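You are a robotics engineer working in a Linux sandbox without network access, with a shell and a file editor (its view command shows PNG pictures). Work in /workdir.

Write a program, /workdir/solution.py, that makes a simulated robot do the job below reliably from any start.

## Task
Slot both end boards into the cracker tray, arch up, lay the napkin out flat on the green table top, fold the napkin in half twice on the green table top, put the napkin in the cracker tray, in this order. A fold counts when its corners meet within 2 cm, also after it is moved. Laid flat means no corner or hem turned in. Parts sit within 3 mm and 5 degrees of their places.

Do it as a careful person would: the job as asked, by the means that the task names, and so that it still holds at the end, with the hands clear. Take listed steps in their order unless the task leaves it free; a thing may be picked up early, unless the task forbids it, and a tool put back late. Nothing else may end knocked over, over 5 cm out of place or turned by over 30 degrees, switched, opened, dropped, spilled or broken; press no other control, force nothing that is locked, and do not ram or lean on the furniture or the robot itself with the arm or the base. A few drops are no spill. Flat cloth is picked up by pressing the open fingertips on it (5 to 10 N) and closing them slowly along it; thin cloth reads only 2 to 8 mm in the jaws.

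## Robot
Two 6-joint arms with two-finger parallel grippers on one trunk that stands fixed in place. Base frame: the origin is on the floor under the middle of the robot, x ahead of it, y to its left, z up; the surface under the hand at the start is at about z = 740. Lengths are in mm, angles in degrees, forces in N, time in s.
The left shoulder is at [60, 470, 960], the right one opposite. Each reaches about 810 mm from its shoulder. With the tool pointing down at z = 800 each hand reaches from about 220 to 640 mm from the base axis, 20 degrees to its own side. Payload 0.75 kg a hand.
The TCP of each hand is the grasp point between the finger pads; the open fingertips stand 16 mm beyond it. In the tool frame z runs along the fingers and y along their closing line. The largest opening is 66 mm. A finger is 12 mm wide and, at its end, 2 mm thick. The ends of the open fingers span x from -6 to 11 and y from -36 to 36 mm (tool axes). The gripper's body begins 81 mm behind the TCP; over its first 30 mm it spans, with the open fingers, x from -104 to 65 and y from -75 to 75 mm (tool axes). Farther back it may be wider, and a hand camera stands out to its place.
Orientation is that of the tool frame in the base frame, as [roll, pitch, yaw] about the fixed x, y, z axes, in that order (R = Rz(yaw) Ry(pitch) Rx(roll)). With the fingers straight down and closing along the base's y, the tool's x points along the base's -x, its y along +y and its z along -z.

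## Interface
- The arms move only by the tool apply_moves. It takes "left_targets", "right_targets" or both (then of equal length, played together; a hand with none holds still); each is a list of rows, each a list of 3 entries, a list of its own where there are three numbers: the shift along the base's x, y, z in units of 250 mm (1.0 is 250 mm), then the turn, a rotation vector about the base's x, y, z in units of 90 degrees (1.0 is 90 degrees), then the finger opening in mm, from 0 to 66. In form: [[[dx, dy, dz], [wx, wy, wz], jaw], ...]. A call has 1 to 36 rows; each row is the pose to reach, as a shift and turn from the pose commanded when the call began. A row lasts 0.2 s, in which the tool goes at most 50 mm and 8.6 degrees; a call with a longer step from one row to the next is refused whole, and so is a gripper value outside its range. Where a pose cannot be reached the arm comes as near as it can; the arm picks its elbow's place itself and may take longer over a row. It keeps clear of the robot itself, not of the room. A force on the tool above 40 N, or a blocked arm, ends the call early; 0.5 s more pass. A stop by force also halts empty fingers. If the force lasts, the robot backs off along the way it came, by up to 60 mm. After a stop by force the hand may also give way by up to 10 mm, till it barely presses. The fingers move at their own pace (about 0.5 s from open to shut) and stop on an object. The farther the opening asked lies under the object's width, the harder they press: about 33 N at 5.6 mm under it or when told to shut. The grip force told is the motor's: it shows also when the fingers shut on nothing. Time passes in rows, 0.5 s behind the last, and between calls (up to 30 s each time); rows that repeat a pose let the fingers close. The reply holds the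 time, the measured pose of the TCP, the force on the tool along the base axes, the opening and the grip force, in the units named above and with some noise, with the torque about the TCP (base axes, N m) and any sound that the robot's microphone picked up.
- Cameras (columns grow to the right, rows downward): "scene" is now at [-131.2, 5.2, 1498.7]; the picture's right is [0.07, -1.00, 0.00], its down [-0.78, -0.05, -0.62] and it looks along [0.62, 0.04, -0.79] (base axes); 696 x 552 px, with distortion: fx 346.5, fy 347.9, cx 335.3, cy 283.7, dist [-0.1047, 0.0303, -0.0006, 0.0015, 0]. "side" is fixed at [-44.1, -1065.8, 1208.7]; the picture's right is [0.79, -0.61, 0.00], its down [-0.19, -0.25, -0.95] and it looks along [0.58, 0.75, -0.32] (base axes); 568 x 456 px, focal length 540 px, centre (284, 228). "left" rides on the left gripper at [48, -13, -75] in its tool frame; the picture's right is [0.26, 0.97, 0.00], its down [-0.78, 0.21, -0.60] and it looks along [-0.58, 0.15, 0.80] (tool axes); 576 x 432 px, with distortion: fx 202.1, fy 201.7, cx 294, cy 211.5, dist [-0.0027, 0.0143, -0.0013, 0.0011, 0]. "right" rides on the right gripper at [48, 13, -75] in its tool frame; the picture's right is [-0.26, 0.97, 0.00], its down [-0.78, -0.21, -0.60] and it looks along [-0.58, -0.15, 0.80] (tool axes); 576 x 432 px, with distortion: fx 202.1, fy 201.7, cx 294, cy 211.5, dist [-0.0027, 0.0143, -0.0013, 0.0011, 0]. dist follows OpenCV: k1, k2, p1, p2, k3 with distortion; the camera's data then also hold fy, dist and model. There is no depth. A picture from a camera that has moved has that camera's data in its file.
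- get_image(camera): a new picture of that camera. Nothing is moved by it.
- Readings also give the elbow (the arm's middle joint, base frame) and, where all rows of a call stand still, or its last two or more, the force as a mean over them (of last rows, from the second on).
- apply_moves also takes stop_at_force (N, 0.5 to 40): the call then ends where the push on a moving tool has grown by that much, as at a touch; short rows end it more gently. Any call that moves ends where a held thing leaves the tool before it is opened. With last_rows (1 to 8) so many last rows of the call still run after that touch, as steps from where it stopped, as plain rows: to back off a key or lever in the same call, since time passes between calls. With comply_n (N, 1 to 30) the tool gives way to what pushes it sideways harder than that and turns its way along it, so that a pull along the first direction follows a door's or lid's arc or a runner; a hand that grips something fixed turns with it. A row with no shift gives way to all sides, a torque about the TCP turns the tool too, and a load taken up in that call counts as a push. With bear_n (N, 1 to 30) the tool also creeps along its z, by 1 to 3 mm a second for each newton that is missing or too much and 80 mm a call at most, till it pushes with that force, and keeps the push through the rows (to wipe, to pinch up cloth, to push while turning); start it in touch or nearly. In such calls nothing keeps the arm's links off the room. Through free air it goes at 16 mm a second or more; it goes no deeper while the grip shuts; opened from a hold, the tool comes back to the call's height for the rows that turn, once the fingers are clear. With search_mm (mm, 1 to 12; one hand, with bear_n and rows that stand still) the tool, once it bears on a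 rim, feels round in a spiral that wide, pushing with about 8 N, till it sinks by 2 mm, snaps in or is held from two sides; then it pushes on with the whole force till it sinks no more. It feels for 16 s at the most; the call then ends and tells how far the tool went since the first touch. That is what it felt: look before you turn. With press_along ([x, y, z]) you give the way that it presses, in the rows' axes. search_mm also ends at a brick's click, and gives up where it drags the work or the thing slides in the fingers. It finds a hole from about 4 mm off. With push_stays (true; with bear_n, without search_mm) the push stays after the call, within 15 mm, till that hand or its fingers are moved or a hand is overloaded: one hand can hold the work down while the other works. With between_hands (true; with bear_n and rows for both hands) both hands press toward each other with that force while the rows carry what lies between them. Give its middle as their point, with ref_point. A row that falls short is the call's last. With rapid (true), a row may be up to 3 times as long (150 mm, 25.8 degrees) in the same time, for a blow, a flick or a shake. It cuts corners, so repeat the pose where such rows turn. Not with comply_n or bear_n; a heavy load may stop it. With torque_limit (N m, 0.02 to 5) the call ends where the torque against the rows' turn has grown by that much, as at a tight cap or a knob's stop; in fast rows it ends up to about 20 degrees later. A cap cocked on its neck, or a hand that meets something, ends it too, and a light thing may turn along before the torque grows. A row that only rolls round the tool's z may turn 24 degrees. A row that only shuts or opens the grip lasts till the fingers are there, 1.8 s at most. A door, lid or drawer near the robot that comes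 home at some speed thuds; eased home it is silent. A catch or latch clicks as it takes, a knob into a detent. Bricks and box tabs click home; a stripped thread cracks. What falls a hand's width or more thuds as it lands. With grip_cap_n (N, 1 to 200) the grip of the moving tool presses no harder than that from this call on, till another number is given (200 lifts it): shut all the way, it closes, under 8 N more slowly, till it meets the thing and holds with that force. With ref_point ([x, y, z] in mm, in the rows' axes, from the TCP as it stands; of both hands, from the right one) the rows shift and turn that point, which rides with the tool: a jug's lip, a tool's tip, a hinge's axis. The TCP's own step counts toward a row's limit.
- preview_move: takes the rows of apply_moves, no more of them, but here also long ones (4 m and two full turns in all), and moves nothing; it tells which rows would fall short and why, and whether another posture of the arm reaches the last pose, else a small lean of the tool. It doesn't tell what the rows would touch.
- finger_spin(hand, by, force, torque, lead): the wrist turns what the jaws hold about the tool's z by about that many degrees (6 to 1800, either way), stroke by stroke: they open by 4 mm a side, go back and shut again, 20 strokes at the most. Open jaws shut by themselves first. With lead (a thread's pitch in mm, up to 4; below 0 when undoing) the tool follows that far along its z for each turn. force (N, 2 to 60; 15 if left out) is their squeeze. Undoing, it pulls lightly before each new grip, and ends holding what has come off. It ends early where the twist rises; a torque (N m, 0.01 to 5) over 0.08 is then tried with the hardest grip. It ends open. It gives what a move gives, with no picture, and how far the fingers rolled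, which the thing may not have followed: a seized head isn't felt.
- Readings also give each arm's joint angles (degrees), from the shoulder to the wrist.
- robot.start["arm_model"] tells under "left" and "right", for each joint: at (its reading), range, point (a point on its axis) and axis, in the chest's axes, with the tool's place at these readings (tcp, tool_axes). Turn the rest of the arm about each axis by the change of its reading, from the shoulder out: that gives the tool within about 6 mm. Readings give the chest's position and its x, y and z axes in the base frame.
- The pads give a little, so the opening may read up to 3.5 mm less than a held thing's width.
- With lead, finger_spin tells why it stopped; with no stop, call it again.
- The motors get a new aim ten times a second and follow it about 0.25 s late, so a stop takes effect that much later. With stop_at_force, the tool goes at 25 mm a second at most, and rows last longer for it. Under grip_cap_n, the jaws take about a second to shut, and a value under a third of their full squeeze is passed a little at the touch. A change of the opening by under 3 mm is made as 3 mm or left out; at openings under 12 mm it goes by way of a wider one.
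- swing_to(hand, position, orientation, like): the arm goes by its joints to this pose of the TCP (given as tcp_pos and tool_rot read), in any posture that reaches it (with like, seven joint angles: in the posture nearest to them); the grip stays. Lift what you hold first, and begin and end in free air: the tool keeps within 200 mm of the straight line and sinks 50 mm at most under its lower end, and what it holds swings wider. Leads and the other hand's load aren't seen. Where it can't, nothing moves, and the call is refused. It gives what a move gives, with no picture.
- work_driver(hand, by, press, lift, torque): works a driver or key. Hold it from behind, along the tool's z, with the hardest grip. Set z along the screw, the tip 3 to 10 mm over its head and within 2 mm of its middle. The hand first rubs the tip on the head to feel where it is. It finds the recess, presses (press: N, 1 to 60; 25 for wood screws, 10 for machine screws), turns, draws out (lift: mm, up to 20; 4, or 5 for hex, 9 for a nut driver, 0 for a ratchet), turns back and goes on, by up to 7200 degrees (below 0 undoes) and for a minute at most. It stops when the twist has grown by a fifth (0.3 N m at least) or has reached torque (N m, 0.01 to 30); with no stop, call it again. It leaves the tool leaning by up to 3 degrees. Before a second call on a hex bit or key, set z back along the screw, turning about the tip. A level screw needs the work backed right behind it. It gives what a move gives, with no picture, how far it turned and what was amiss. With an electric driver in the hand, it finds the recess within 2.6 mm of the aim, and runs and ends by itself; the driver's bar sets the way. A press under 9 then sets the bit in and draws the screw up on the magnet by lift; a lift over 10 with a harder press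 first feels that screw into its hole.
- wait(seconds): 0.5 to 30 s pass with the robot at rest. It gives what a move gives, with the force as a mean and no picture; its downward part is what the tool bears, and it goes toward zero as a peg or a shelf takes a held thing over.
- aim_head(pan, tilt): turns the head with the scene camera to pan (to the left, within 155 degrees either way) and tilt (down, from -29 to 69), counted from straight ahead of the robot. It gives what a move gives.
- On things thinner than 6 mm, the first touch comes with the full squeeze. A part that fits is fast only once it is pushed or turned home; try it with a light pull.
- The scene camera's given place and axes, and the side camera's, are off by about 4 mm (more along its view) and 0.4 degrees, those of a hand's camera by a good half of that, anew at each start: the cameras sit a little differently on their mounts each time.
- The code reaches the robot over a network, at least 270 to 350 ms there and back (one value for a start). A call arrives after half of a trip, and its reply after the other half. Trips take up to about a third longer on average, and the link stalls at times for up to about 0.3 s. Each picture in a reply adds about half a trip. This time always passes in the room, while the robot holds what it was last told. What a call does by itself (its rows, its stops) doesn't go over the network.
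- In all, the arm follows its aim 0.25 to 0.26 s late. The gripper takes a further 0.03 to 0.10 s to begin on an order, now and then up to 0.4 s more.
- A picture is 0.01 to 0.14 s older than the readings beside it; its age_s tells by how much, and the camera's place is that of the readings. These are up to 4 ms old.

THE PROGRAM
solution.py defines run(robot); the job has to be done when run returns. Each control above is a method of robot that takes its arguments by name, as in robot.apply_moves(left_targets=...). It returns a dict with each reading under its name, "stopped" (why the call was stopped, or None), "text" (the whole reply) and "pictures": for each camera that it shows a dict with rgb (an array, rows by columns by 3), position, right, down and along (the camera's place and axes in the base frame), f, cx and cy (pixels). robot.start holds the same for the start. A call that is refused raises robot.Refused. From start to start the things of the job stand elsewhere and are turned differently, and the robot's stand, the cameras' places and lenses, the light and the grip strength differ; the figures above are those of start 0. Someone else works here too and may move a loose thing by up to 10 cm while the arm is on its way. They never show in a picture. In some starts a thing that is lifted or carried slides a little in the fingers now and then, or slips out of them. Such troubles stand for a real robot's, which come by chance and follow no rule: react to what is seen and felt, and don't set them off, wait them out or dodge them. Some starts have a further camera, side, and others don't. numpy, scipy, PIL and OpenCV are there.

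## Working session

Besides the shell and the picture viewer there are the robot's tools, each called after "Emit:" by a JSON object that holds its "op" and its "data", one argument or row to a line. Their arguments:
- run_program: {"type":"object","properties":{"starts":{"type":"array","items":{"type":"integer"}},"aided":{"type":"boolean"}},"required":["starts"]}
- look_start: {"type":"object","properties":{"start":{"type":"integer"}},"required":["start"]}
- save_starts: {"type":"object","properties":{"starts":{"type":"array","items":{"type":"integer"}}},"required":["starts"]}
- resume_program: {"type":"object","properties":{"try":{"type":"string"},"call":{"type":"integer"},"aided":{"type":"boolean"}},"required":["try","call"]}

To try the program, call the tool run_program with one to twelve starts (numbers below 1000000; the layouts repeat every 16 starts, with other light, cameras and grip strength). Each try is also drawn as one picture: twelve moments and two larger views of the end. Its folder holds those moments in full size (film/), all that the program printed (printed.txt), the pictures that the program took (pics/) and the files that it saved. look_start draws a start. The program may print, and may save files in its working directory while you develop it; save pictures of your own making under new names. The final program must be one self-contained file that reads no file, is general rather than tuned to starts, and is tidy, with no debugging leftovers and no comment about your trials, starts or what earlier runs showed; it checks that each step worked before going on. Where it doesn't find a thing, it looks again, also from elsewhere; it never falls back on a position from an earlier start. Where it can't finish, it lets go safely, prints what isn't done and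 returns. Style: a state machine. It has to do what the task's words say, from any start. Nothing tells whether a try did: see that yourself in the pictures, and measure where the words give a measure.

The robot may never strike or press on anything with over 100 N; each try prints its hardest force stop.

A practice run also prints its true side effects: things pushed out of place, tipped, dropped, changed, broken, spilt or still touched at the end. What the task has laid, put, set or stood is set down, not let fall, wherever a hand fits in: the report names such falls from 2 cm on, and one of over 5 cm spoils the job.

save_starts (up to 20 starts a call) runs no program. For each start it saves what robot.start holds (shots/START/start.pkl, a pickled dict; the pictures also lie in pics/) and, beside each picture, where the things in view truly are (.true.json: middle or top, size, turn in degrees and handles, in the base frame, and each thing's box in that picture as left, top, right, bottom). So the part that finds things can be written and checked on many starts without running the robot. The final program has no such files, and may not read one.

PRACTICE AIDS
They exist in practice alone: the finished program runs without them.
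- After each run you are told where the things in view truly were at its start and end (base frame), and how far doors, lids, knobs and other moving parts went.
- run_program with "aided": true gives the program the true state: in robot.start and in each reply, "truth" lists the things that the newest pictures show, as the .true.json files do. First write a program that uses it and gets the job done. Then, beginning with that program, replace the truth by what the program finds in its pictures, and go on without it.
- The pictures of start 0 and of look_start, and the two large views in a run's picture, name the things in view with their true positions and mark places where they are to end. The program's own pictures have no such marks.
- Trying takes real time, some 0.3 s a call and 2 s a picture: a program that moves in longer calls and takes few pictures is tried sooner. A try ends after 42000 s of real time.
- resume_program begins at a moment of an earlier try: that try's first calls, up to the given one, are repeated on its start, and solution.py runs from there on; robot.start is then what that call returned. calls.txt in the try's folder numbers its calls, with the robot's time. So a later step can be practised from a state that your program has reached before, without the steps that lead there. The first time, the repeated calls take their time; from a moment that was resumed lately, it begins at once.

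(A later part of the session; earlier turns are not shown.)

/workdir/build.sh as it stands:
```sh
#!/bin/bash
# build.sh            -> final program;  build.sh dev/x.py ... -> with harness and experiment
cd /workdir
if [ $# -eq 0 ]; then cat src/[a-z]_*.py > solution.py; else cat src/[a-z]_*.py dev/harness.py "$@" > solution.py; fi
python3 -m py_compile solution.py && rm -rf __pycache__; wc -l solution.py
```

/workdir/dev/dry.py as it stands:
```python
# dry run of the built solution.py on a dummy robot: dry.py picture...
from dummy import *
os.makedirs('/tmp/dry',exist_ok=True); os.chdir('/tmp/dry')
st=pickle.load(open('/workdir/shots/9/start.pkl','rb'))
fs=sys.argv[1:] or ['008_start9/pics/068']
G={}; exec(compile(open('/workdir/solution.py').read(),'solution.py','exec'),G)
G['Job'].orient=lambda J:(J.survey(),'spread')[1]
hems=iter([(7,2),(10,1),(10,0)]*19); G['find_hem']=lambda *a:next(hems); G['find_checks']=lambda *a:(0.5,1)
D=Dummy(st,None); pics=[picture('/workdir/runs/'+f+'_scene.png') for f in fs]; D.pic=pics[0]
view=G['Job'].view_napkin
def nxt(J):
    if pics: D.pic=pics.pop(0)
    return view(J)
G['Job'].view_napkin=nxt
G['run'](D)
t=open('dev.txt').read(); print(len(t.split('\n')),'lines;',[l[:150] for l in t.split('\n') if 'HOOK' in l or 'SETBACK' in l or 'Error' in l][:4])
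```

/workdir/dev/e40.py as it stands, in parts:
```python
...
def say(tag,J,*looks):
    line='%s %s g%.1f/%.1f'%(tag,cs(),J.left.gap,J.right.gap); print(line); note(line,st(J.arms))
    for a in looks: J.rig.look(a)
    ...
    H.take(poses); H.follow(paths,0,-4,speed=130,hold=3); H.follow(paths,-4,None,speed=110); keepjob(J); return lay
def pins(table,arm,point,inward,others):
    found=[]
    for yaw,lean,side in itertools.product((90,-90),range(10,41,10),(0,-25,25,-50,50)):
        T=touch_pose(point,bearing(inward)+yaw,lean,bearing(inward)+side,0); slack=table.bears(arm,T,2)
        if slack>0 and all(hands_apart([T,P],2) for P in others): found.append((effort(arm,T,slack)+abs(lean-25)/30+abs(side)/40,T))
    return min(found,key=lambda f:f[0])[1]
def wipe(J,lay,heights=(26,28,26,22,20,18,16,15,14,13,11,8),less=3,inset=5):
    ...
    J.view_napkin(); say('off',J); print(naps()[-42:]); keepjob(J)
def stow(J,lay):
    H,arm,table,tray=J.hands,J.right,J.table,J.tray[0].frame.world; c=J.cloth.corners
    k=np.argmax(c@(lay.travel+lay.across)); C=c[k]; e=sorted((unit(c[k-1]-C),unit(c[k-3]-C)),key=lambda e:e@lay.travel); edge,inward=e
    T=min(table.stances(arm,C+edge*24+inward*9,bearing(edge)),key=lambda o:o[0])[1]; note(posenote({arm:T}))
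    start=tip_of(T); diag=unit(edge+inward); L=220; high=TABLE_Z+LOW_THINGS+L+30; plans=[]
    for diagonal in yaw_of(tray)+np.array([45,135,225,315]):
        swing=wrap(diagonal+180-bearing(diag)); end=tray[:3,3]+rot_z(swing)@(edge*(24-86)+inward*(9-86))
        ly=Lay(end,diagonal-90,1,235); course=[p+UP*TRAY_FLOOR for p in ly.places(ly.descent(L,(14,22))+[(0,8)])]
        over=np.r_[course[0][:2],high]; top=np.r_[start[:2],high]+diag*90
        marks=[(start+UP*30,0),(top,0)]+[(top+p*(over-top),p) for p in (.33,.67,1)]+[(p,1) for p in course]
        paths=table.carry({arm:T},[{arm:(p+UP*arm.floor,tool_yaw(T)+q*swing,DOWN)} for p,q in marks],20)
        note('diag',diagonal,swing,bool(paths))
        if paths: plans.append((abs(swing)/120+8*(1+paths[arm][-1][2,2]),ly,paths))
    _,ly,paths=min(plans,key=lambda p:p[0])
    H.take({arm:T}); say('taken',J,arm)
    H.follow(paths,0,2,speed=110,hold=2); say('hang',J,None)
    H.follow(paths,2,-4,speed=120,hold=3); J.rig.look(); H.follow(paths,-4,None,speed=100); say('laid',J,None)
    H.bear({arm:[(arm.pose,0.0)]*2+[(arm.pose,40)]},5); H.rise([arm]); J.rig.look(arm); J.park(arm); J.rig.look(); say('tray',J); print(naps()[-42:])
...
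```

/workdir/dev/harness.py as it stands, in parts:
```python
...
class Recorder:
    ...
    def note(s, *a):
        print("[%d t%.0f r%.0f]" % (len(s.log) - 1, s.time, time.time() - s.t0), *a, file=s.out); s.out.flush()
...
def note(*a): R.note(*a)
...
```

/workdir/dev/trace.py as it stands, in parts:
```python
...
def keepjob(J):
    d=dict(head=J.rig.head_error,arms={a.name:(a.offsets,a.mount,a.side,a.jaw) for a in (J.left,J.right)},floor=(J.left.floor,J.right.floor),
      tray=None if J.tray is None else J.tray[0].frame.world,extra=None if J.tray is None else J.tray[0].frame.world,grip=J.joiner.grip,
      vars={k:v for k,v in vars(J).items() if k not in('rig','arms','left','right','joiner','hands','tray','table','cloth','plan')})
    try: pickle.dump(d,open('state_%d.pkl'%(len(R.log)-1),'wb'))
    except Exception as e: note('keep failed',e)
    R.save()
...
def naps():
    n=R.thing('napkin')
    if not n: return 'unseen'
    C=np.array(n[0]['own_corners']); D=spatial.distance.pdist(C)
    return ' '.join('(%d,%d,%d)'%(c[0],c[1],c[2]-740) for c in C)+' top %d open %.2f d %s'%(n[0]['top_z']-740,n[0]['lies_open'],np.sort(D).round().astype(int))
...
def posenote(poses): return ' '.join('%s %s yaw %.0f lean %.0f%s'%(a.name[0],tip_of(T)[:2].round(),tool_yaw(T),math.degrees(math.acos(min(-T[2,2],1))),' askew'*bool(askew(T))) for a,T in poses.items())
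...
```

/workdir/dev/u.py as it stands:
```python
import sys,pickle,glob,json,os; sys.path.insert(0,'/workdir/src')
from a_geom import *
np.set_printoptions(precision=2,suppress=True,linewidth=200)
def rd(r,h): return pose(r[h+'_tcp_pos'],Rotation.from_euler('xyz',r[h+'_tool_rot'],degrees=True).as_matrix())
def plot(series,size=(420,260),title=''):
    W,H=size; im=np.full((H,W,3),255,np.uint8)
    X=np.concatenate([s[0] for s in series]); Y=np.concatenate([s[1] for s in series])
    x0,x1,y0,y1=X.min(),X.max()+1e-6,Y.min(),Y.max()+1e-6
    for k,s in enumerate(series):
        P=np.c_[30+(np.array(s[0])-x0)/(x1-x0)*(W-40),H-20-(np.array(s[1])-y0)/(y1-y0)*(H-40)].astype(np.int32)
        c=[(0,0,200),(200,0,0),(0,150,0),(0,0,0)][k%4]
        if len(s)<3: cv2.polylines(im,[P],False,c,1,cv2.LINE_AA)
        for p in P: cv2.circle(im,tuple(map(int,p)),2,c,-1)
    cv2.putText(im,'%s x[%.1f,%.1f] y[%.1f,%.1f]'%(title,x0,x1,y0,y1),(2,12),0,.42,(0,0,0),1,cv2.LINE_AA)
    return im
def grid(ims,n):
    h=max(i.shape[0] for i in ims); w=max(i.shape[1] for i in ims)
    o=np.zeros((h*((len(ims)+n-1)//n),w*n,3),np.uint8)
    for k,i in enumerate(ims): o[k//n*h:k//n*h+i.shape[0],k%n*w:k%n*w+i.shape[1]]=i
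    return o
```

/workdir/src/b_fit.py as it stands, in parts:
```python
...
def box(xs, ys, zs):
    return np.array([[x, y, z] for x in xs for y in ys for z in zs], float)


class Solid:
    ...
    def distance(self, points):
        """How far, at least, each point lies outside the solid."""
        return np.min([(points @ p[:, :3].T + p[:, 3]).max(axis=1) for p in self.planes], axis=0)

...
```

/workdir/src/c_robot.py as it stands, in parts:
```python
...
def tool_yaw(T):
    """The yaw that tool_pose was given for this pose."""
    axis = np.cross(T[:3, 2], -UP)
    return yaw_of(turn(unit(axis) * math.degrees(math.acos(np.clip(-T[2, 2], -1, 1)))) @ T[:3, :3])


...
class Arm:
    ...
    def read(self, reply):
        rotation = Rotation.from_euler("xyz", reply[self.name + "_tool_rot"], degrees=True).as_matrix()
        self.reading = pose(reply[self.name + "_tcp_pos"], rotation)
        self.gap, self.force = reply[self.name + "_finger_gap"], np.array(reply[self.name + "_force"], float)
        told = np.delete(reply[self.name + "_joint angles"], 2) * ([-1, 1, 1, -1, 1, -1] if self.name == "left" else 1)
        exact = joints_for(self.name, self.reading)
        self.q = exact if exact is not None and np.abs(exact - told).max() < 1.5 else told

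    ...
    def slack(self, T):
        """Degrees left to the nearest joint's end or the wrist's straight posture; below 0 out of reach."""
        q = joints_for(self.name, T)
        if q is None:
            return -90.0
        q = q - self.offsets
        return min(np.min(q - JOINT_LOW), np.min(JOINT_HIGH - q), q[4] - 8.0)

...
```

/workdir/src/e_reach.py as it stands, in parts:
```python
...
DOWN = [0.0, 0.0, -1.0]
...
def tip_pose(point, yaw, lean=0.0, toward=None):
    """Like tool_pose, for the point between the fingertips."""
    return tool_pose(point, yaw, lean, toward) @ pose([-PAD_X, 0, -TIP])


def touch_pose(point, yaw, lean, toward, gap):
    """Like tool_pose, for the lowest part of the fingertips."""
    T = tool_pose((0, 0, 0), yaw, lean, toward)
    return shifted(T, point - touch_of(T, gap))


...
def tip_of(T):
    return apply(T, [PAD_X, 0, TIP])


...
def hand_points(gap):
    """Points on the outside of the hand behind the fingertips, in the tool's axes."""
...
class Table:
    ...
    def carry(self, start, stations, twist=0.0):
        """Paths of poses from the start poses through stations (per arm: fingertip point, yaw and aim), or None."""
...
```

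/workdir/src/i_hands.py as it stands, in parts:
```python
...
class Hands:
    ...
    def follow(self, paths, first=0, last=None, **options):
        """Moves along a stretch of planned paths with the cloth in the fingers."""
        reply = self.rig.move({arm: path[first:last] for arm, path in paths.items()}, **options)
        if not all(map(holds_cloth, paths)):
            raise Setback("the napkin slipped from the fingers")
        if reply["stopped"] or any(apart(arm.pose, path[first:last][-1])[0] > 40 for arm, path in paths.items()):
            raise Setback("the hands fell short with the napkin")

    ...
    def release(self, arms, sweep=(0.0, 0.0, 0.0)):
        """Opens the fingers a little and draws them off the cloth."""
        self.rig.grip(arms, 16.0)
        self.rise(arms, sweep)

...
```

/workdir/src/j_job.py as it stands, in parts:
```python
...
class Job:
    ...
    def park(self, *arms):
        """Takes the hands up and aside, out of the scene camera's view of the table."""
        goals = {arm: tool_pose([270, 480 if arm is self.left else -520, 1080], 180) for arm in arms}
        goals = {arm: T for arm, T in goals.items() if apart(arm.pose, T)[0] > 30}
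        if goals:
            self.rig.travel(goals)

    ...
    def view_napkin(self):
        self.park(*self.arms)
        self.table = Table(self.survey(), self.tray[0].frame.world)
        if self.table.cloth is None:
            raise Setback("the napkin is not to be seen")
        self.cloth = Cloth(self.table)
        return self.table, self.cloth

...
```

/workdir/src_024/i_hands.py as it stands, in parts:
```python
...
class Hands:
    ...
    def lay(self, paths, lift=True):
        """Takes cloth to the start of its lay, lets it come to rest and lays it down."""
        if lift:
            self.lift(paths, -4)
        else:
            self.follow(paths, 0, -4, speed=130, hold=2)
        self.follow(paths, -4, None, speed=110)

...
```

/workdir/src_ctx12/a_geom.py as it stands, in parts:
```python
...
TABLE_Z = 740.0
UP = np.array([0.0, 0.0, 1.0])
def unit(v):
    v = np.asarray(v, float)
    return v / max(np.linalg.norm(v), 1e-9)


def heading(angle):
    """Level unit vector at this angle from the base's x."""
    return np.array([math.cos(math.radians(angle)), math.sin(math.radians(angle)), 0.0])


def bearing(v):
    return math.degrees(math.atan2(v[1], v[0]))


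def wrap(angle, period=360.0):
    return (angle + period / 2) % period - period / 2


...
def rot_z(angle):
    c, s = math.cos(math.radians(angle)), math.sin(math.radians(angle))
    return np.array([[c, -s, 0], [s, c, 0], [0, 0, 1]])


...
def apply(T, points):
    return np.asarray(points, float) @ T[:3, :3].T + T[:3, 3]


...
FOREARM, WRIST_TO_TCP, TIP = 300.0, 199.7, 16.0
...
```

```bash
cd /workdir; sed -n 1,35p dev/lab.py; cat dev/v.py dev/dummy.py
```

```text
def ticket(name):
    k=0
    while True:
        try: os.mkdir('/tmp/tick_%s_%d'%(name,k)); return k
        except FileExistsError: k+=1
def truec(): return np.array(R.thing('napkin')[0]['own_corners'],float) if R.thing('napkin') else np.array([[460,271,741],[553,-64,741],[555,-66,746],[466,269,741.]])
def hems():
    C=truec(); return [round(math.dist(C[k][:2],C[(k+1)%4][:2])) for k in range(4)]
def trial(J,arm,point,along,gap,force,closing,dip=0,lift=55,back=True):
    H=J.hands; T=min(J.table.stances(arm,point,along),key=lambda o:o[0])[1]
    h0=hems(); H.approach({arm:T},gap)
    H.bear({arm:[(arm.pose,gap)]*3},force)
    s=np.sign(T[:3,1]@heading(along))
    L=H.righted(arm,-1.3*tilt_of(arm.pose)-dip*s)
    rows=[(L,gap)]*3+[(L,g) for g in (np.linspace(gap,0,closing+1)[1:])]
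    H.bear({arm:rows},force); g1=arm.gap; h1=hems(); H.feel_floor([arm])
    P=arm.pose
    J.rig.move({arm:[shifted(P,UP*lift)]},speed=80,hold=1); g2=arm.gap
    line='gap %d F %d rows %d dip %d: hems %s -> %s -> %s gap %.1f/%.1f'%(gap,force,closing,dip,h0,h1,hems(),g1,g2)
    note('TRIAL',line,naps()); print(line)
    if back:
        J.rig.move({arm:[shifted(P,UP*3)]},speed=80)
        H.bear({arm:[(arm.pose,0.0)]*2+[(arm.pose,gap)]},max(force,5)); H.rise([arm]); note('undone',naps())
def six(): return np.round([math.dist(truec()[a],truec()[b]) for a,b in ((0,1),(2,3),(0,3),(1,2),(0,2),(1,3))]).astype(int).tolist()
def take2(H,poses,gap,force,closing):
    H.approach(poses,gap)
    H.bear({arm:[(arm.pose,gap)]*3 for arm in poses},force)
    H.bear({arm:[(L,gap)]*3+[(L,g) for g in np.linspace(gap,0,closing+1)[1:]] for arm in poses for L in [H.righted(arm,-1.3*tilt_of(arm.pose))]},force)
    H.feel_floor(poses); out='pinch %s %s'%(six()[:4],[a.gap for a in poses])
    H.follow({arm: [shifted(arm.pose, UP * 30 + (arm.tip - tip_of(T)) * [1, 1, 0])] for arm, T in poses.items()}, speed=80)
    return out
def take3(H,poses,force=4,gap=66,mid=22,rise=0):
    H.approach(poses,gap)
    H.bear({arm:[(arm.pose,gap)]*3 for arm in poses},force)
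    H.bear({arm:[(L,gap)]*3+[(L,mid)] for arm in poses for L in [H.righted(arm,-1.3*tilt_of(arm.pose))]},force)
from u import *
import re
for f in sorted(glob.glob('/workdir/src/[b-y]_*.py')): exec(compile(open(f).read(),f,'exec'))
def draw(shot,bodies,others=(),k=2,crop=None):
    im=cv2.resize(shot.rgb[:,:,::-1].astype(np.uint8),None,fx=k,fy=k,interpolation=cv2.INTER_CUBIC)
    for c in cv2.findContours(shot.hidden,cv2.RETR_LIST,cv2.CHAIN_APPROX_NONE)[0]: cv2.polylines(im,[c*k],True,(255,128,0),1)
    A=[]
    for b in bodies:
        e=Edges(shot,b,list(bodies)+list(others))
        if not len(e.at): continue
        e.seek_edge(1.5); A.append(e.at)
        for p,w,m in zip(e.at,e.weight/e.density,e.misses()):
            cv2.circle(im,tuple(np.round(((p+.5)*k-.5)*16).astype(int)),14,(255,255,0) if w>.3 and abs(m)<.8 else (0,0,255),-1,cv2.LINE_AA,4)
    if crop and A:
        A=np.vstack(A); a=np.maximum((A.min(0)-crop)*k,0).astype(int); b=((A.max(0)+crop)*k).astype(int); im=im[a[1]:b[1],a[0]:b[0]]
    return im
class Fake:
    class Refused(Exception): pass
    def __init__(s,start): s.start=start
    def get_image(s,camera): return {'pictures':s.start['pictures']}
def start_rig(s): return Rig(Fake(pickle.load(open(f'/workdir/shots/{s}/start.pkl','rb'))))
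def start_truth(s): return json.load(open(f'/workdir/shots/{s}/pics/000_scene.true.json'))['things']
def load_log(run):
    d=glob.glob(f'/workdir/runs/{run}*')[0] if not os.path.isdir(run) else run
    L=pickle.load(open(d+'/log.pkl','rb')); files=sorted(glob.glob(d+'/pics/*.png'))
    by={}
    for f in files: by.setdefault(os.path.basename(f)[:-4].split('_')[1],[]).append(f)
    for cam,fs in by.items():
        ents=[e[2]['pictures'][cam] for e in L if cam in (e[2].get('pictures') or {})]
        for p,f in zip(ents[::-1],fs[::-1]): p['rgb']=cv2.imread(f)[:,:,::-1].copy(); p['file']=f
    return L
class Replay:
    class Refused(Exception): pass
    def __init__(s,L,at=0):
        s.L=L; s.k=at
        s.start=[e[2] for e in L[:at+1] if 'left_tcp_pos' in e[2]][-1]; s.truth=L[at][2].get('truth')
    def thing(s, name): return [t for t in s.truth or [] if t["name"] == name and "centre" in t]
    def __getattr__(s,name):
        def f(**k):
            s.k+=1; n,_,r,_=s.L[s.k]
            assert n==name,(s.k,n,name)
            if 'refused' in r: raise s.Refused(r['refused'])
            if r.get('truth'): s.truth=r['truth']
            return r
        return f
def restore(rig, path):
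    d = pickle.load(open(path, "rb")); rig.head_error = d["head"]; rig.head_doubt=(1.0,0.12)
    for a in (rig.left, rig.right): a.offsets, a.mount, a.side, a.jaw = d["arms"][a.name]
    return d["extra"]
def shot_at(L,k,state=None,**kw):
    g=Rig(Replay(L,k-1))
    if state: restore(g,state)
    cam=L[k][1]['camera']
    return g,g.look(None if cam=='scene' else getattr(g,cam),**kw)
from v import *
import time
class Dummy:
    """follows commands exactly (with the sag model undone roughly); shows one picture"""
    class Refused(Exception): pass
    def __init__(s,start,pic):
        s.pic=pic; s.T={h:rd(start,h) for h in('left','right')}; s.gap={'left':66,'right':66}; s.t=0; s.start=s.reply(); s.rows=0
        s.C={h:forward(h,command_for(joints_for(h,T),np.zeros(6))) for h,T in s.T.items()}
    def reply(s):
        r={'stopped':None,'text':'','time':s.t}
        for h,T in s.T.items():
            q=joints_for(h,T); r[h+'_tcp_pos']=T[:3,3]; r[h+'_tool_rot']=Rotation.from_matrix(T[:3,:3]).as_euler('xyz',degrees=True)
            r[h+'_finger_gap']=s.gap[h]; r[h+'_force']=[0,0,0]; r[h+'_joint angles']=np.insert(q*([-1,1,1,-1,1,-1] if h=='left' else 1),2,0)
        return r
    def get_image(s,camera): return {'pictures':{camera:s.pic}}
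    def apply_moves(s,**k):
        for h in s.T:
            rows=k.get(h+'_targets')
            if not rows: continue
            P=np.array([[0,0,0]]+[r[0] for r in rows])*250; assert len(rows)<=36 and np.linalg.norm(np.diff(P,axis=0),axis=1).max()<=50.01,('step',np.linalg.norm(np.diff(P,axis=0),axis=1).round(),s.reply()[h+'_joint angles'].round(),s.T[h][:3,3].round())
            q=joints_for(h,s.T[h]); C0=s.C[h]; n=len(rows)
            for d,w,j in rows:
                C=pose(C0[:3,3]+np.array(d)*250,turn(np.array(w)*90)@C0[:3,:3]); c=joints_for(h,C)
                if c is None: r=s.reply(); r['stopped']='short'; return r
                assert apart(C,s.C[h])[1]<8.61,'turn'
                for _ in range(3): q=q+np.clip(0,c-command_for(q,np.ones(6)),c-command_for(q,-np.ones(6)))
                s.C[h]=C; s.T[h]=forward(h,q); s.gap[h]=max(j,2)
        s.t+=n*.2+.8
        return s.reply()
def picture(f):
    p=json.load(open(f[:-4]+'.json')); p['rgb']=cv2.imread(f)[:,:,::-1].copy(); return p
```

```bash
cd /workdir/dev; cat > t54.py <<'E'
from t53 import *
def margins(A,B,gap=2):
    w=[apply(T,box([0],[0],[-115,-145,-175,-WRIST_TO_TCP])) for T in (A,B)]; b=[apply(T,hand_points(gap)) for T in (A,B)]
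    cd=spatial.distance.cdist
    return min(math.dist(w[0][-1],w[1][-1])-185,cd(*b).min()-34,cd(w[0],b[1]).min()-63,cd(w[1],b[0]).min()-63)
for Cx,Cy in ((275,100),(325,165)):
    C=np.array([Cx,Cy,740.]); D=C+[173-14,-173+5,0]
    pins=[]
    for yaw,lean,tw in itertools.product(range(0,360,30),range(0,41,10),range(0,181,30)):
        T=touch_pose(D,yaw,lean,tw,0)
        if (lean or not tw) and Rt.slack(T)>4 and apply(T,hand_points(2))[:,2].min()>750: pins.append((yaw,lean,tw,T))
    print('C',C,len(pins))
    for ll,lt in ((0,0),(12,-90),(24,-90),(24,-60),(24,-30),(32,-60)):
        res=[]
        for delta in (30,20):
          A=[tip_pose(C+heading(-90+d)*160+UP*12,90+d,ll,lt+d) for d in (delta,delta/2,-5)]
          best=sorted(((min(margins(a,p[3]) for a in A),p[:3]) for p in pins),reverse=True)[:3]
          res.append([(round(m),p) for m,p in best])
        print(ll,lt,'slack',[round(L.slack(a)) for a in A],*res)
E
python3 t54.py
```

```text
C [275. 100. 740.] 228
0 0 slack [5, 7, 12] [(-24, (300, 40, 120)), (-25, (120, 40, 120)), (-26, (60, 30, 150))] [(-15, (60, 30, 150)), (-16, (120, 40, 120)), (-18, (60, 30, 120))]
12 -90 slack [17, 18, 20] [(-14, (30, 30, 120)), (-14, (300, 40, 120)), (-16, (60, 30, 150))] [(-10, (300, 40, 120)), (-14, (120, 30, 120)), (-15, (60, 30, 150))]
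24 -90 slack [23, 24, 26] [(4, (120, 40, 120)), (-6, (60, 30, 150)), (-13, (240, 20, 120))] [(12, (120, 40, 120)), (0, (60, 30, 120)), (-2, (60, 30, 150))]
24 -60 slack [23, 24, 19] [(1, (120, 40, 120)), (-10, (60, 30, 120)), (-11, (60, 30, 150))] [(14, (300, 40, 120)), (12, (60, 30, 150)), (8, (150, 30, 120))]
24 -30 slack [17, 19, 24] [(-2, (300, 40, 120)), (-6, (60, 30, 150)), (-10, (270, 30, 120))] [(16, (60, 30, 150)), (11, (150, 30, 120)), (6, (60, 30, 120))]
32 -60 slack [18, 12, 6] [(19, (120, 40, 120)), (11, (60, 30, 150)), (9, (150, 30, 120))] [(29, (120, 40, 120)), (28, (60, 30, 150)), (25, (150, 30, 120))]
C [325. 165. 740.] 93
0 0 slack [14, 16, 21] [(-28, (90, 40, 90)), (-33, (270, 40, 90)), (-42, (0, 30, 90))] [(-23, (90, 40, 90)), (-24, (240, 30, 90)), (-24, (180, 30, 90))]
12 -90 slack [23, 24, 27] [(-20, (180, 30, 90)), (-24, (240, 30, 90)), (-25, (270, 40, 90))] [(-19, (240, 20, 90)), (-19, (270, 20, 90)), (-20, (240, 30, 90))]
24 -90 slack [20, 21, 24] [(-14, (210, 30, 90)), (-14, (90, 40, 90)), (-15, (150, 30, 90))] [(-11, (210, 30, 90)), (-11, (120, 30, 90)), (-13, (270, 40, 90))]
24 -60 slack [20, 17, 13] [(-11, (60, 30, 90)), (-13, (150, 30, 90)), (-13, (120, 30, 90))] [(-2, (270, 40, 90)), (-2, (120, 30, 90)), (-3, (150, 30, 90))]
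24 -30 slack [24, 27, 21] [(-14, (240, 30, 90)), (-16, (270, 40, 90)), (-16, (270, 30, 90))] [(-6, (270, 40, 90)), (-8, (150, 30, 90)), (-9, (240, 30, 90))]
32 -60 slack [9, 4, 0] [(-2, (270, 40, 90)), (-3, (120, 30, 90)), (-5, (60, 30, 90))] [(12, (270, 40, 90)), (8, (120, 30, 90)), (7, (150, 30, 90))]
```

```bash
cd /workdir
python3 - <<'E'
s=open('/workdir/dev/e40.py').read()
a=s.index('def pins('); b=s.index('def stow(')
new='''def wipe(J,lay,marks=((165,13),(150,14),(135,14),(120,14),(105,16),(90,20),(75,26),(60,33),(45,40),(30,40),(20,40),(10,40),(0,40),(0,28),(0,16),(0,4)),less=3):
    H,L,Rt,rig=J.hands,J.left,J.right,J.rig; a,b=L.tip,Rt.tip; C=np.r_[((a+b)/2+15*lay.travel)[:2],TABLE_Z]
    H.release([Rt],14*lay.travel); J.park(Rt); say('fold1',J,None)
    first=bearing(a-C); sweep=wrap(bearing(b-C)-first); yaw=tool_yaw(L.pose); S=[]; flat=(b-C)*[1,1,0]; n=unit(lay.travel-lay.across); d=flat@n
    for delta,alpha in marks:
        p=1-delta/180; c,s=heading(alpha)[:2]
        v=flat*(1-less/160*min(1,4*math.sin(math.pi*p)))-n*d*(1-c)+UP*(d*s+L.floor)
        S.append({L:(C+rot_z(-sweep*(1-p))@v,yaw+180*np.sign(sweep)*p,DOWN)})
    paths=J.table.carry({L:L.pose},S); note(*[posenote({L:T})+' z%d'%(tip_of(T)[2]-740) for T in paths[L]])
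    for i,j in ((0,6),(6,9),(9,10),(10,11),(11,12),(12,13),(13,16)):
        H.follow(paths,i,j,speed=100); say('wipe %d'%marks[j-1][0],J,*{9:[None],13:[None,L],16:[L]}.get(j,[]))
    H.release([L],14*lay.travel); say('left off',J,L)
    J.view_napkin(); say('off',J); print(naps()[-42:]); keepjob(J)
'''
open('/workdir/dev/e41.py','w').write(s[:a]+new+s[b:])
E
./build.sh dev/trace.py dev/lab.py dev/e41.py; ls runs/057_start0/pics | grep scene.png; cd dev; python3 dry.py 026_start0/pics/078 057_start0/pics/$(ls ../runs/057_start0/pics | grep scene.png | tail -1 | cut -c1-3); cut -c1-900 /tmp/dry/dev.txt | tail -32
```

```text
2465 solution.py
082_scene.png
083_scene.png
100_scene.png
103_scene.png
106_scene.png
109_scene.png
114_scene.png
fold1 (460,271,1) (553,-64,1) (555,-66,6) (466,269,1) g2.0/16.0
wipe 90 (460,271,1) (553,-64,1) (555,-66,6) (466,269,1) g2.0/16.0
wipe 45 (460,271,1) (553,-64,1) (555,-66,6) (466,269,1) g2.0/16.0
wipe 30 (460,271,1) (553,-64,1) (555,-66,6) (466,269,1) g2.0/16.0
wipe 20 (460,271,1) (553,-64,1) (555,-66,6) (466,269,1) g2.0/16.0
wipe 10 (460,271,1) (553,-64,1) (555,-66,6) (466,269,1) g2.0/16.0
wipe 0 (460,271,1) (553,-64,1) (555,-66,6) (466,269,1) g2.0/16.0
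wipe 0 (460,271,1) (553,-64,1) (555,-66,6) (466,269,1) g2.0/16.0
left off (460,271,1) (553,-64,1) (555,-66,6) (466,269,1) g16.0/16.0
off (460,271,1) (553,-64,1) (555,-66,6) (466,269,1) g16.0/16.0
unseen
taken (460,271,1) (553,-64,1) (555,-66,6) (466,269,1) g16.0/2.0
hang (460,271,1) (553,-64,1) (555,-66,6) (466,269,1) g16.0/2.0
laid (460,271,1) (553,-64,1) (555,-66,6) (466,269,1) g16.0/2.0
tray (460,271,1) (553,-64,1) (555,-66,6) (466,269,1) g16.0/40.0
unseen
calls 48 sim 89 real 2
45 lines; []
[16 t38 r1] follow l tip [391.  19. 809.] F [0. 0. 0.] gap 2.0 fl 4.0 unseen
[16 t38 r1] wipe 45 (460,271,1) (553,-64,1) (555,-66,6) (466,269,1) g2.0/16.0 l tip [391.  19. 809.] F [0. 0. 0.] gap 2.0 fl 4.0 r tip [ 266. -520. 1064.] F [0. 0. 0.] gap 16.0 fl 4.5
[18 t39 r1] follow l tip [368.  -7. 809.] F [0. 0. 0.] gap 2.0 fl 4.0 unseen
[18 t39 r1] wipe 30 (460,271,1) (553,-64,1) (555,-66,6) (466,269,1) g2.0/16.0 l tip [368.  -7. 809.] F [0. 0. 0.] gap 2.0 fl 4.0 r tip [ 266. -520. 1064.] F [0. 0. 0.] gap 16.0 fl 4.5
[19 t41 r1] follow l tip [349. -21. 809.] F [0. 0. 0.] gap 2.0 fl 4.0 unseen
[19 t41 r1] wipe 20 (460,271,1) (553,-64,1) (555,-66,6) (466,269,1) g2.0/16.0 l tip [349. -21. 809.] F [0. 0. 0.] gap 2.0 fl 4.0 r tip [ 266. -520. 1064.] F [0. 0. 0.] gap 16.0 fl 4.5
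[20 t42 r1] follow l tip [328. -32. 808.] F [0. 0. 0.] gap 2.0 fl 4.0 unseen
[20 t42 r1] wipe 10 (460,271,1) (553,-64,1) (555,-66,6) (466,269,1) g2.0/16.0 l tip [328. -32. 808.] F [0. 0. 0.] gap 2.0 fl 4.0 r tip [ 266. -520. 1064.] F [0. 0. 0.] gap 16.0 fl 4.5
[21 t43 r1] follow l tip [307. -42. 810.] F [0. 0. 0.] gap 2.0 fl 4.0 unseen
[21 t43 r1] wipe 0 (460,271,1) (553,-64,1) (555,-66,6) (466,269,1) g2.0/16.0 l tip [307. -42. 810.] F [0. 0. 0.] gap 2.0 fl 4.0 r tip [ 266. -520. 1064.] F [0. 0. 0.] gap 16.0 fl 4.5
[24 t45 r1] follow l tip [291. -58. 751.] F [0. 0. 0.] gap 2.0 fl 4.0 unseen
[24 t45 r1] wipe 0 (460,271,1) (553,-64,1) (555,-66,6) (466,269,1) g2.0/16.0 l tip [291. -58. 751.] F [0. 0. 0.] gap 2.0 fl 4.0 r tip [ 266. -520. 1064.] F [0. 0. 0.] gap 16.0 fl 4.5
[27 t48 r1] released unseen
[27 t48 r1] left off (460,271,1) (553,-64,1) (555,-66,6) (466,269,1) g16.0/16.0 l tip [277. -58. 821.] F [0. 0. 0.] gap 16.0 fl 4.0 r tip [ 266. -520. 1064.] F [0. 0. 0.] gap 16.0 fl 4.5
[30 t53 r1] VIEW unseen
[30 t53 r1]    cloth [[302, -59], [519, -9], [470, 156], [303, 136]] len [223. 172. 169. 195.] blunt [44.  3.  2.  4.] rag [23. 11. 21. 31.] area 0.29 skew 13 flaws 23.5
[30 t53 r1] off (460,271,1) (553,-64,1) (555,-66,6) (466,269,1) g16.0/16.0 l tip [ 266.  480. 1064.] F [0. 0. 0.] gap 16.0 fl 4.0 r tip [ 266. -520. 1064.] F [0. 0. 0.] gap 16.0 fl 4.5
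[30 t53 r1] r [326. 134.] yaw -83 lean 30
[30 t53 r2] diag 216.84123334544026 78.63449603297659 True
[30 t53 r2] diag 306.8412333454403 168.63449603297659 True
[30 t53 r2] diag 396.8412333454403 -101.36550396702341 True
[30 t53 r2] diag 486.8412333454403 -11.365503967023415 True
[30 t53 r2] take r [326. 134.] yaw -83 lean 30
[35 t65 r2] pinch r tip [326. 134. 750.] F [0. 0. 0.] gap 2.0 fl 7.0 unseen
[36 t66 r2] follow r tip [323. 135. 761.] F [0. 0. 0.] gap 2.0 fl 7.0 unseen
[36 t66 r2] taken (460,271,1) (553,-64,1) (555,-66,6) (466,269,1) g16.0/2.0 l tip [ 266.  480. 1064.] F [0. 0. 0.] gap 16.0 fl 4.0 r tip [323. 135. 761.] F [0. 0. 0.] gap 2.0 fl 7.0
[38 t71 r2] follow r tip [ 394.   75. 1063.] F [0. 0. 0.] gap 2.0 fl 7.0 unseen
[38 t71 r2] hang (460,271,1) (553,-64,1) (555,-66,6) (466,269,1) g16.0/2.0 l tip [ 266.  480. 1064.] F [0. 0. 0.] gap 16.0 fl 4.0 r tip [ 394.   75. 1063.] F [0. 0. 0.] gap 2.0 fl 7.0
[40 t78 r2] follow r tip [ 514. -457.  984.] F [0. 0. 0.] gap 2.0 fl 7.0 unseen
[42 t82 r2] follow r tip [ 373. -269.  760.] F [0. 0. 0.] gap 2.0 fl 7.0 unseen
[42 t82 r2] laid (460,271,1) (553,-64,1) (555,-66,6) (466,269,1) g16.0/2.0 l tip [ 266.  480. 1064.] F [0. 0. 0.] gap 16.0 fl 4.0 r tip [ 373. -269.  760.] F [0. 0. 0.] gap 2.0 fl 7.0
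[48 t89 r2] tray (460,271,1) (553,-64,1) (555,-66,6) (466,269,1) g16.0/40.0 l tip [ 266.  480. 1064.] F [0. 0. 0.] gap 16.0 fl 4.0 r tip [ 266. -520. 1064.] F [0. 0. 0.] gap 40.0 fl 7.0
```

Emit:
{"op": "resume_program", "data": {
  "try": "026_start0",
  "call": 59,
  "aided": true
}}

```text
start 0: the program ran to its end; ended at 273 s after 47 calls; force stops 0; side effects: none; picture: runs/058_start0/film.png
truly, at the start (base frame, mm): cracker tray middle [418.0, -350.0, 761.0], turned -8.0 degrees; end board middle [612.0, -293.0, 775.0], turned -100.0 degrees; end board middle [655.0, -301.0, 775.0], turned -100.0 degrees; napkin middle [425.0, 376.0, 759.0], its own corners [[376.0, 390.0, 740.0], [350.0, 308.0, 741.0], [526.0, 376.0, 741.0], [437.0, 501.0, 741.0]], 28% lying open; green table top top [595.0, 40.0, 740.0], turned -90.0 degrees; cracker tray top [418.0, -350.0, 748.0], turned -8.0 degrees; pineapple pulp bundle middle [365.0, -740.0, 763.0], turned -90.0 degrees; small saucer middle [365.0, -740.0, 748.0], turned -90.0 degrees; juice glass middle [345.0, -855.0, 765.0], turned -90.0 degrees; wooden piston middle [400.0, -635.0, 763.0], turned -90.0 degrees; perforated sleeve middle [535.0, -665.0, 775.0], turned -90.0 degrees; juice pan middle [519.0, -815.0, 753.0], turned -90.0 degrees; press frame middle [472.0, -1040.0, 858.0], turned -90.0 degrees
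truly, at the end (base frame, mm): cracker tray middle [418.0, -350.0, 761.0], turned -8.0 degrees; end board middle [612.0, -293.0, 775.0], turned -100.0 degrees; end board middle [655.0, -301.0, 775.0], turned -100.0 degrees; napkin middle [411.0, -361.0, 762.0], its own corners [[432.0, -445.0, 765.0], [473.0, -384.0, 763.0], [445.0, -433.0, 749.0], [431.0, -485.0, 746.0]], 21% lying open; green table top top [595.0, 40.0, 740.0], turned -90.0 degrees; cracker tray top [418.0, -350.0, 748.0], turned -8.0 degrees; wooden piston middle [400.0, -635.0, 763.0], turned -90.0 degrees; pineapple pulp bundle middle [365.0, -740.0, 763.0], turned -90.0 degrees; small saucer middle [365.0, -740.0, 748.0], turned -90.0 degrees; perforated sleeve middle [535.0, -665.0, 775.0], turned -90.0 degrees
fold1 (449,267,1) (438,-81,1) (443,-78,7) (450,268,2) g1.5/16.1
wipe 90 (471,241,22) (438,-81,1) (443,-78,7) (468,225,25) g1.5/16.1
wipe 45 (507,80,2) (438,-81,1) (443,-78,7) (501,74,1) g1.5/16.1
wipe 30 (494,24,2) (438,-81,1) (443,-78,7) (487,20,1) g1.5/16.1
wipe 20 (481,-4,1) (438,-81,1) (442,-78,8) (474,-8,1) g1.5/16.1
wipe 10 (463,-37,2) (438,-81,1) (442,-78,9) (454,-40,1) g1.5/16.1
wipe 0 (441,-65,6) (438,-81,1) (443,-78,6) (432,-67,4) g1.5/16.1
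wipe 0 (440,-77,5) (438,-81,1) (443,-78,5) (428,-78,3) g1.5/16.1
left off (438,-77,5) (438,-81,1) (443,-78,5) (428,-78,3) g15.6/16.1
off (438,-77,5) (438,-81,1) (443,-78,5) (428,-78,3) g15.6/16.1
,3) top 16 open 0.26 d [ 5  6  7 10 11 15]
taken (413,-67,4) (417,-77,1) (418,-76,5) (404,-74,3) g15.6/1.7
hang (360,-3,134) (412,40,104) (300,32,71) (343,-34,89) g15.6/1.7
laid (431,-442,26) (460,-372,25) (445,-433,9) (430,-482,8) g15.6/1.7
tray (432,-445,25) (473,-384,23) (445,-433,9) (431,-485,6) g15.6/39.7
p 49 open 0.21 d [ 24  44  54  58  74 111]
calls 47 sim 272 real 979
```

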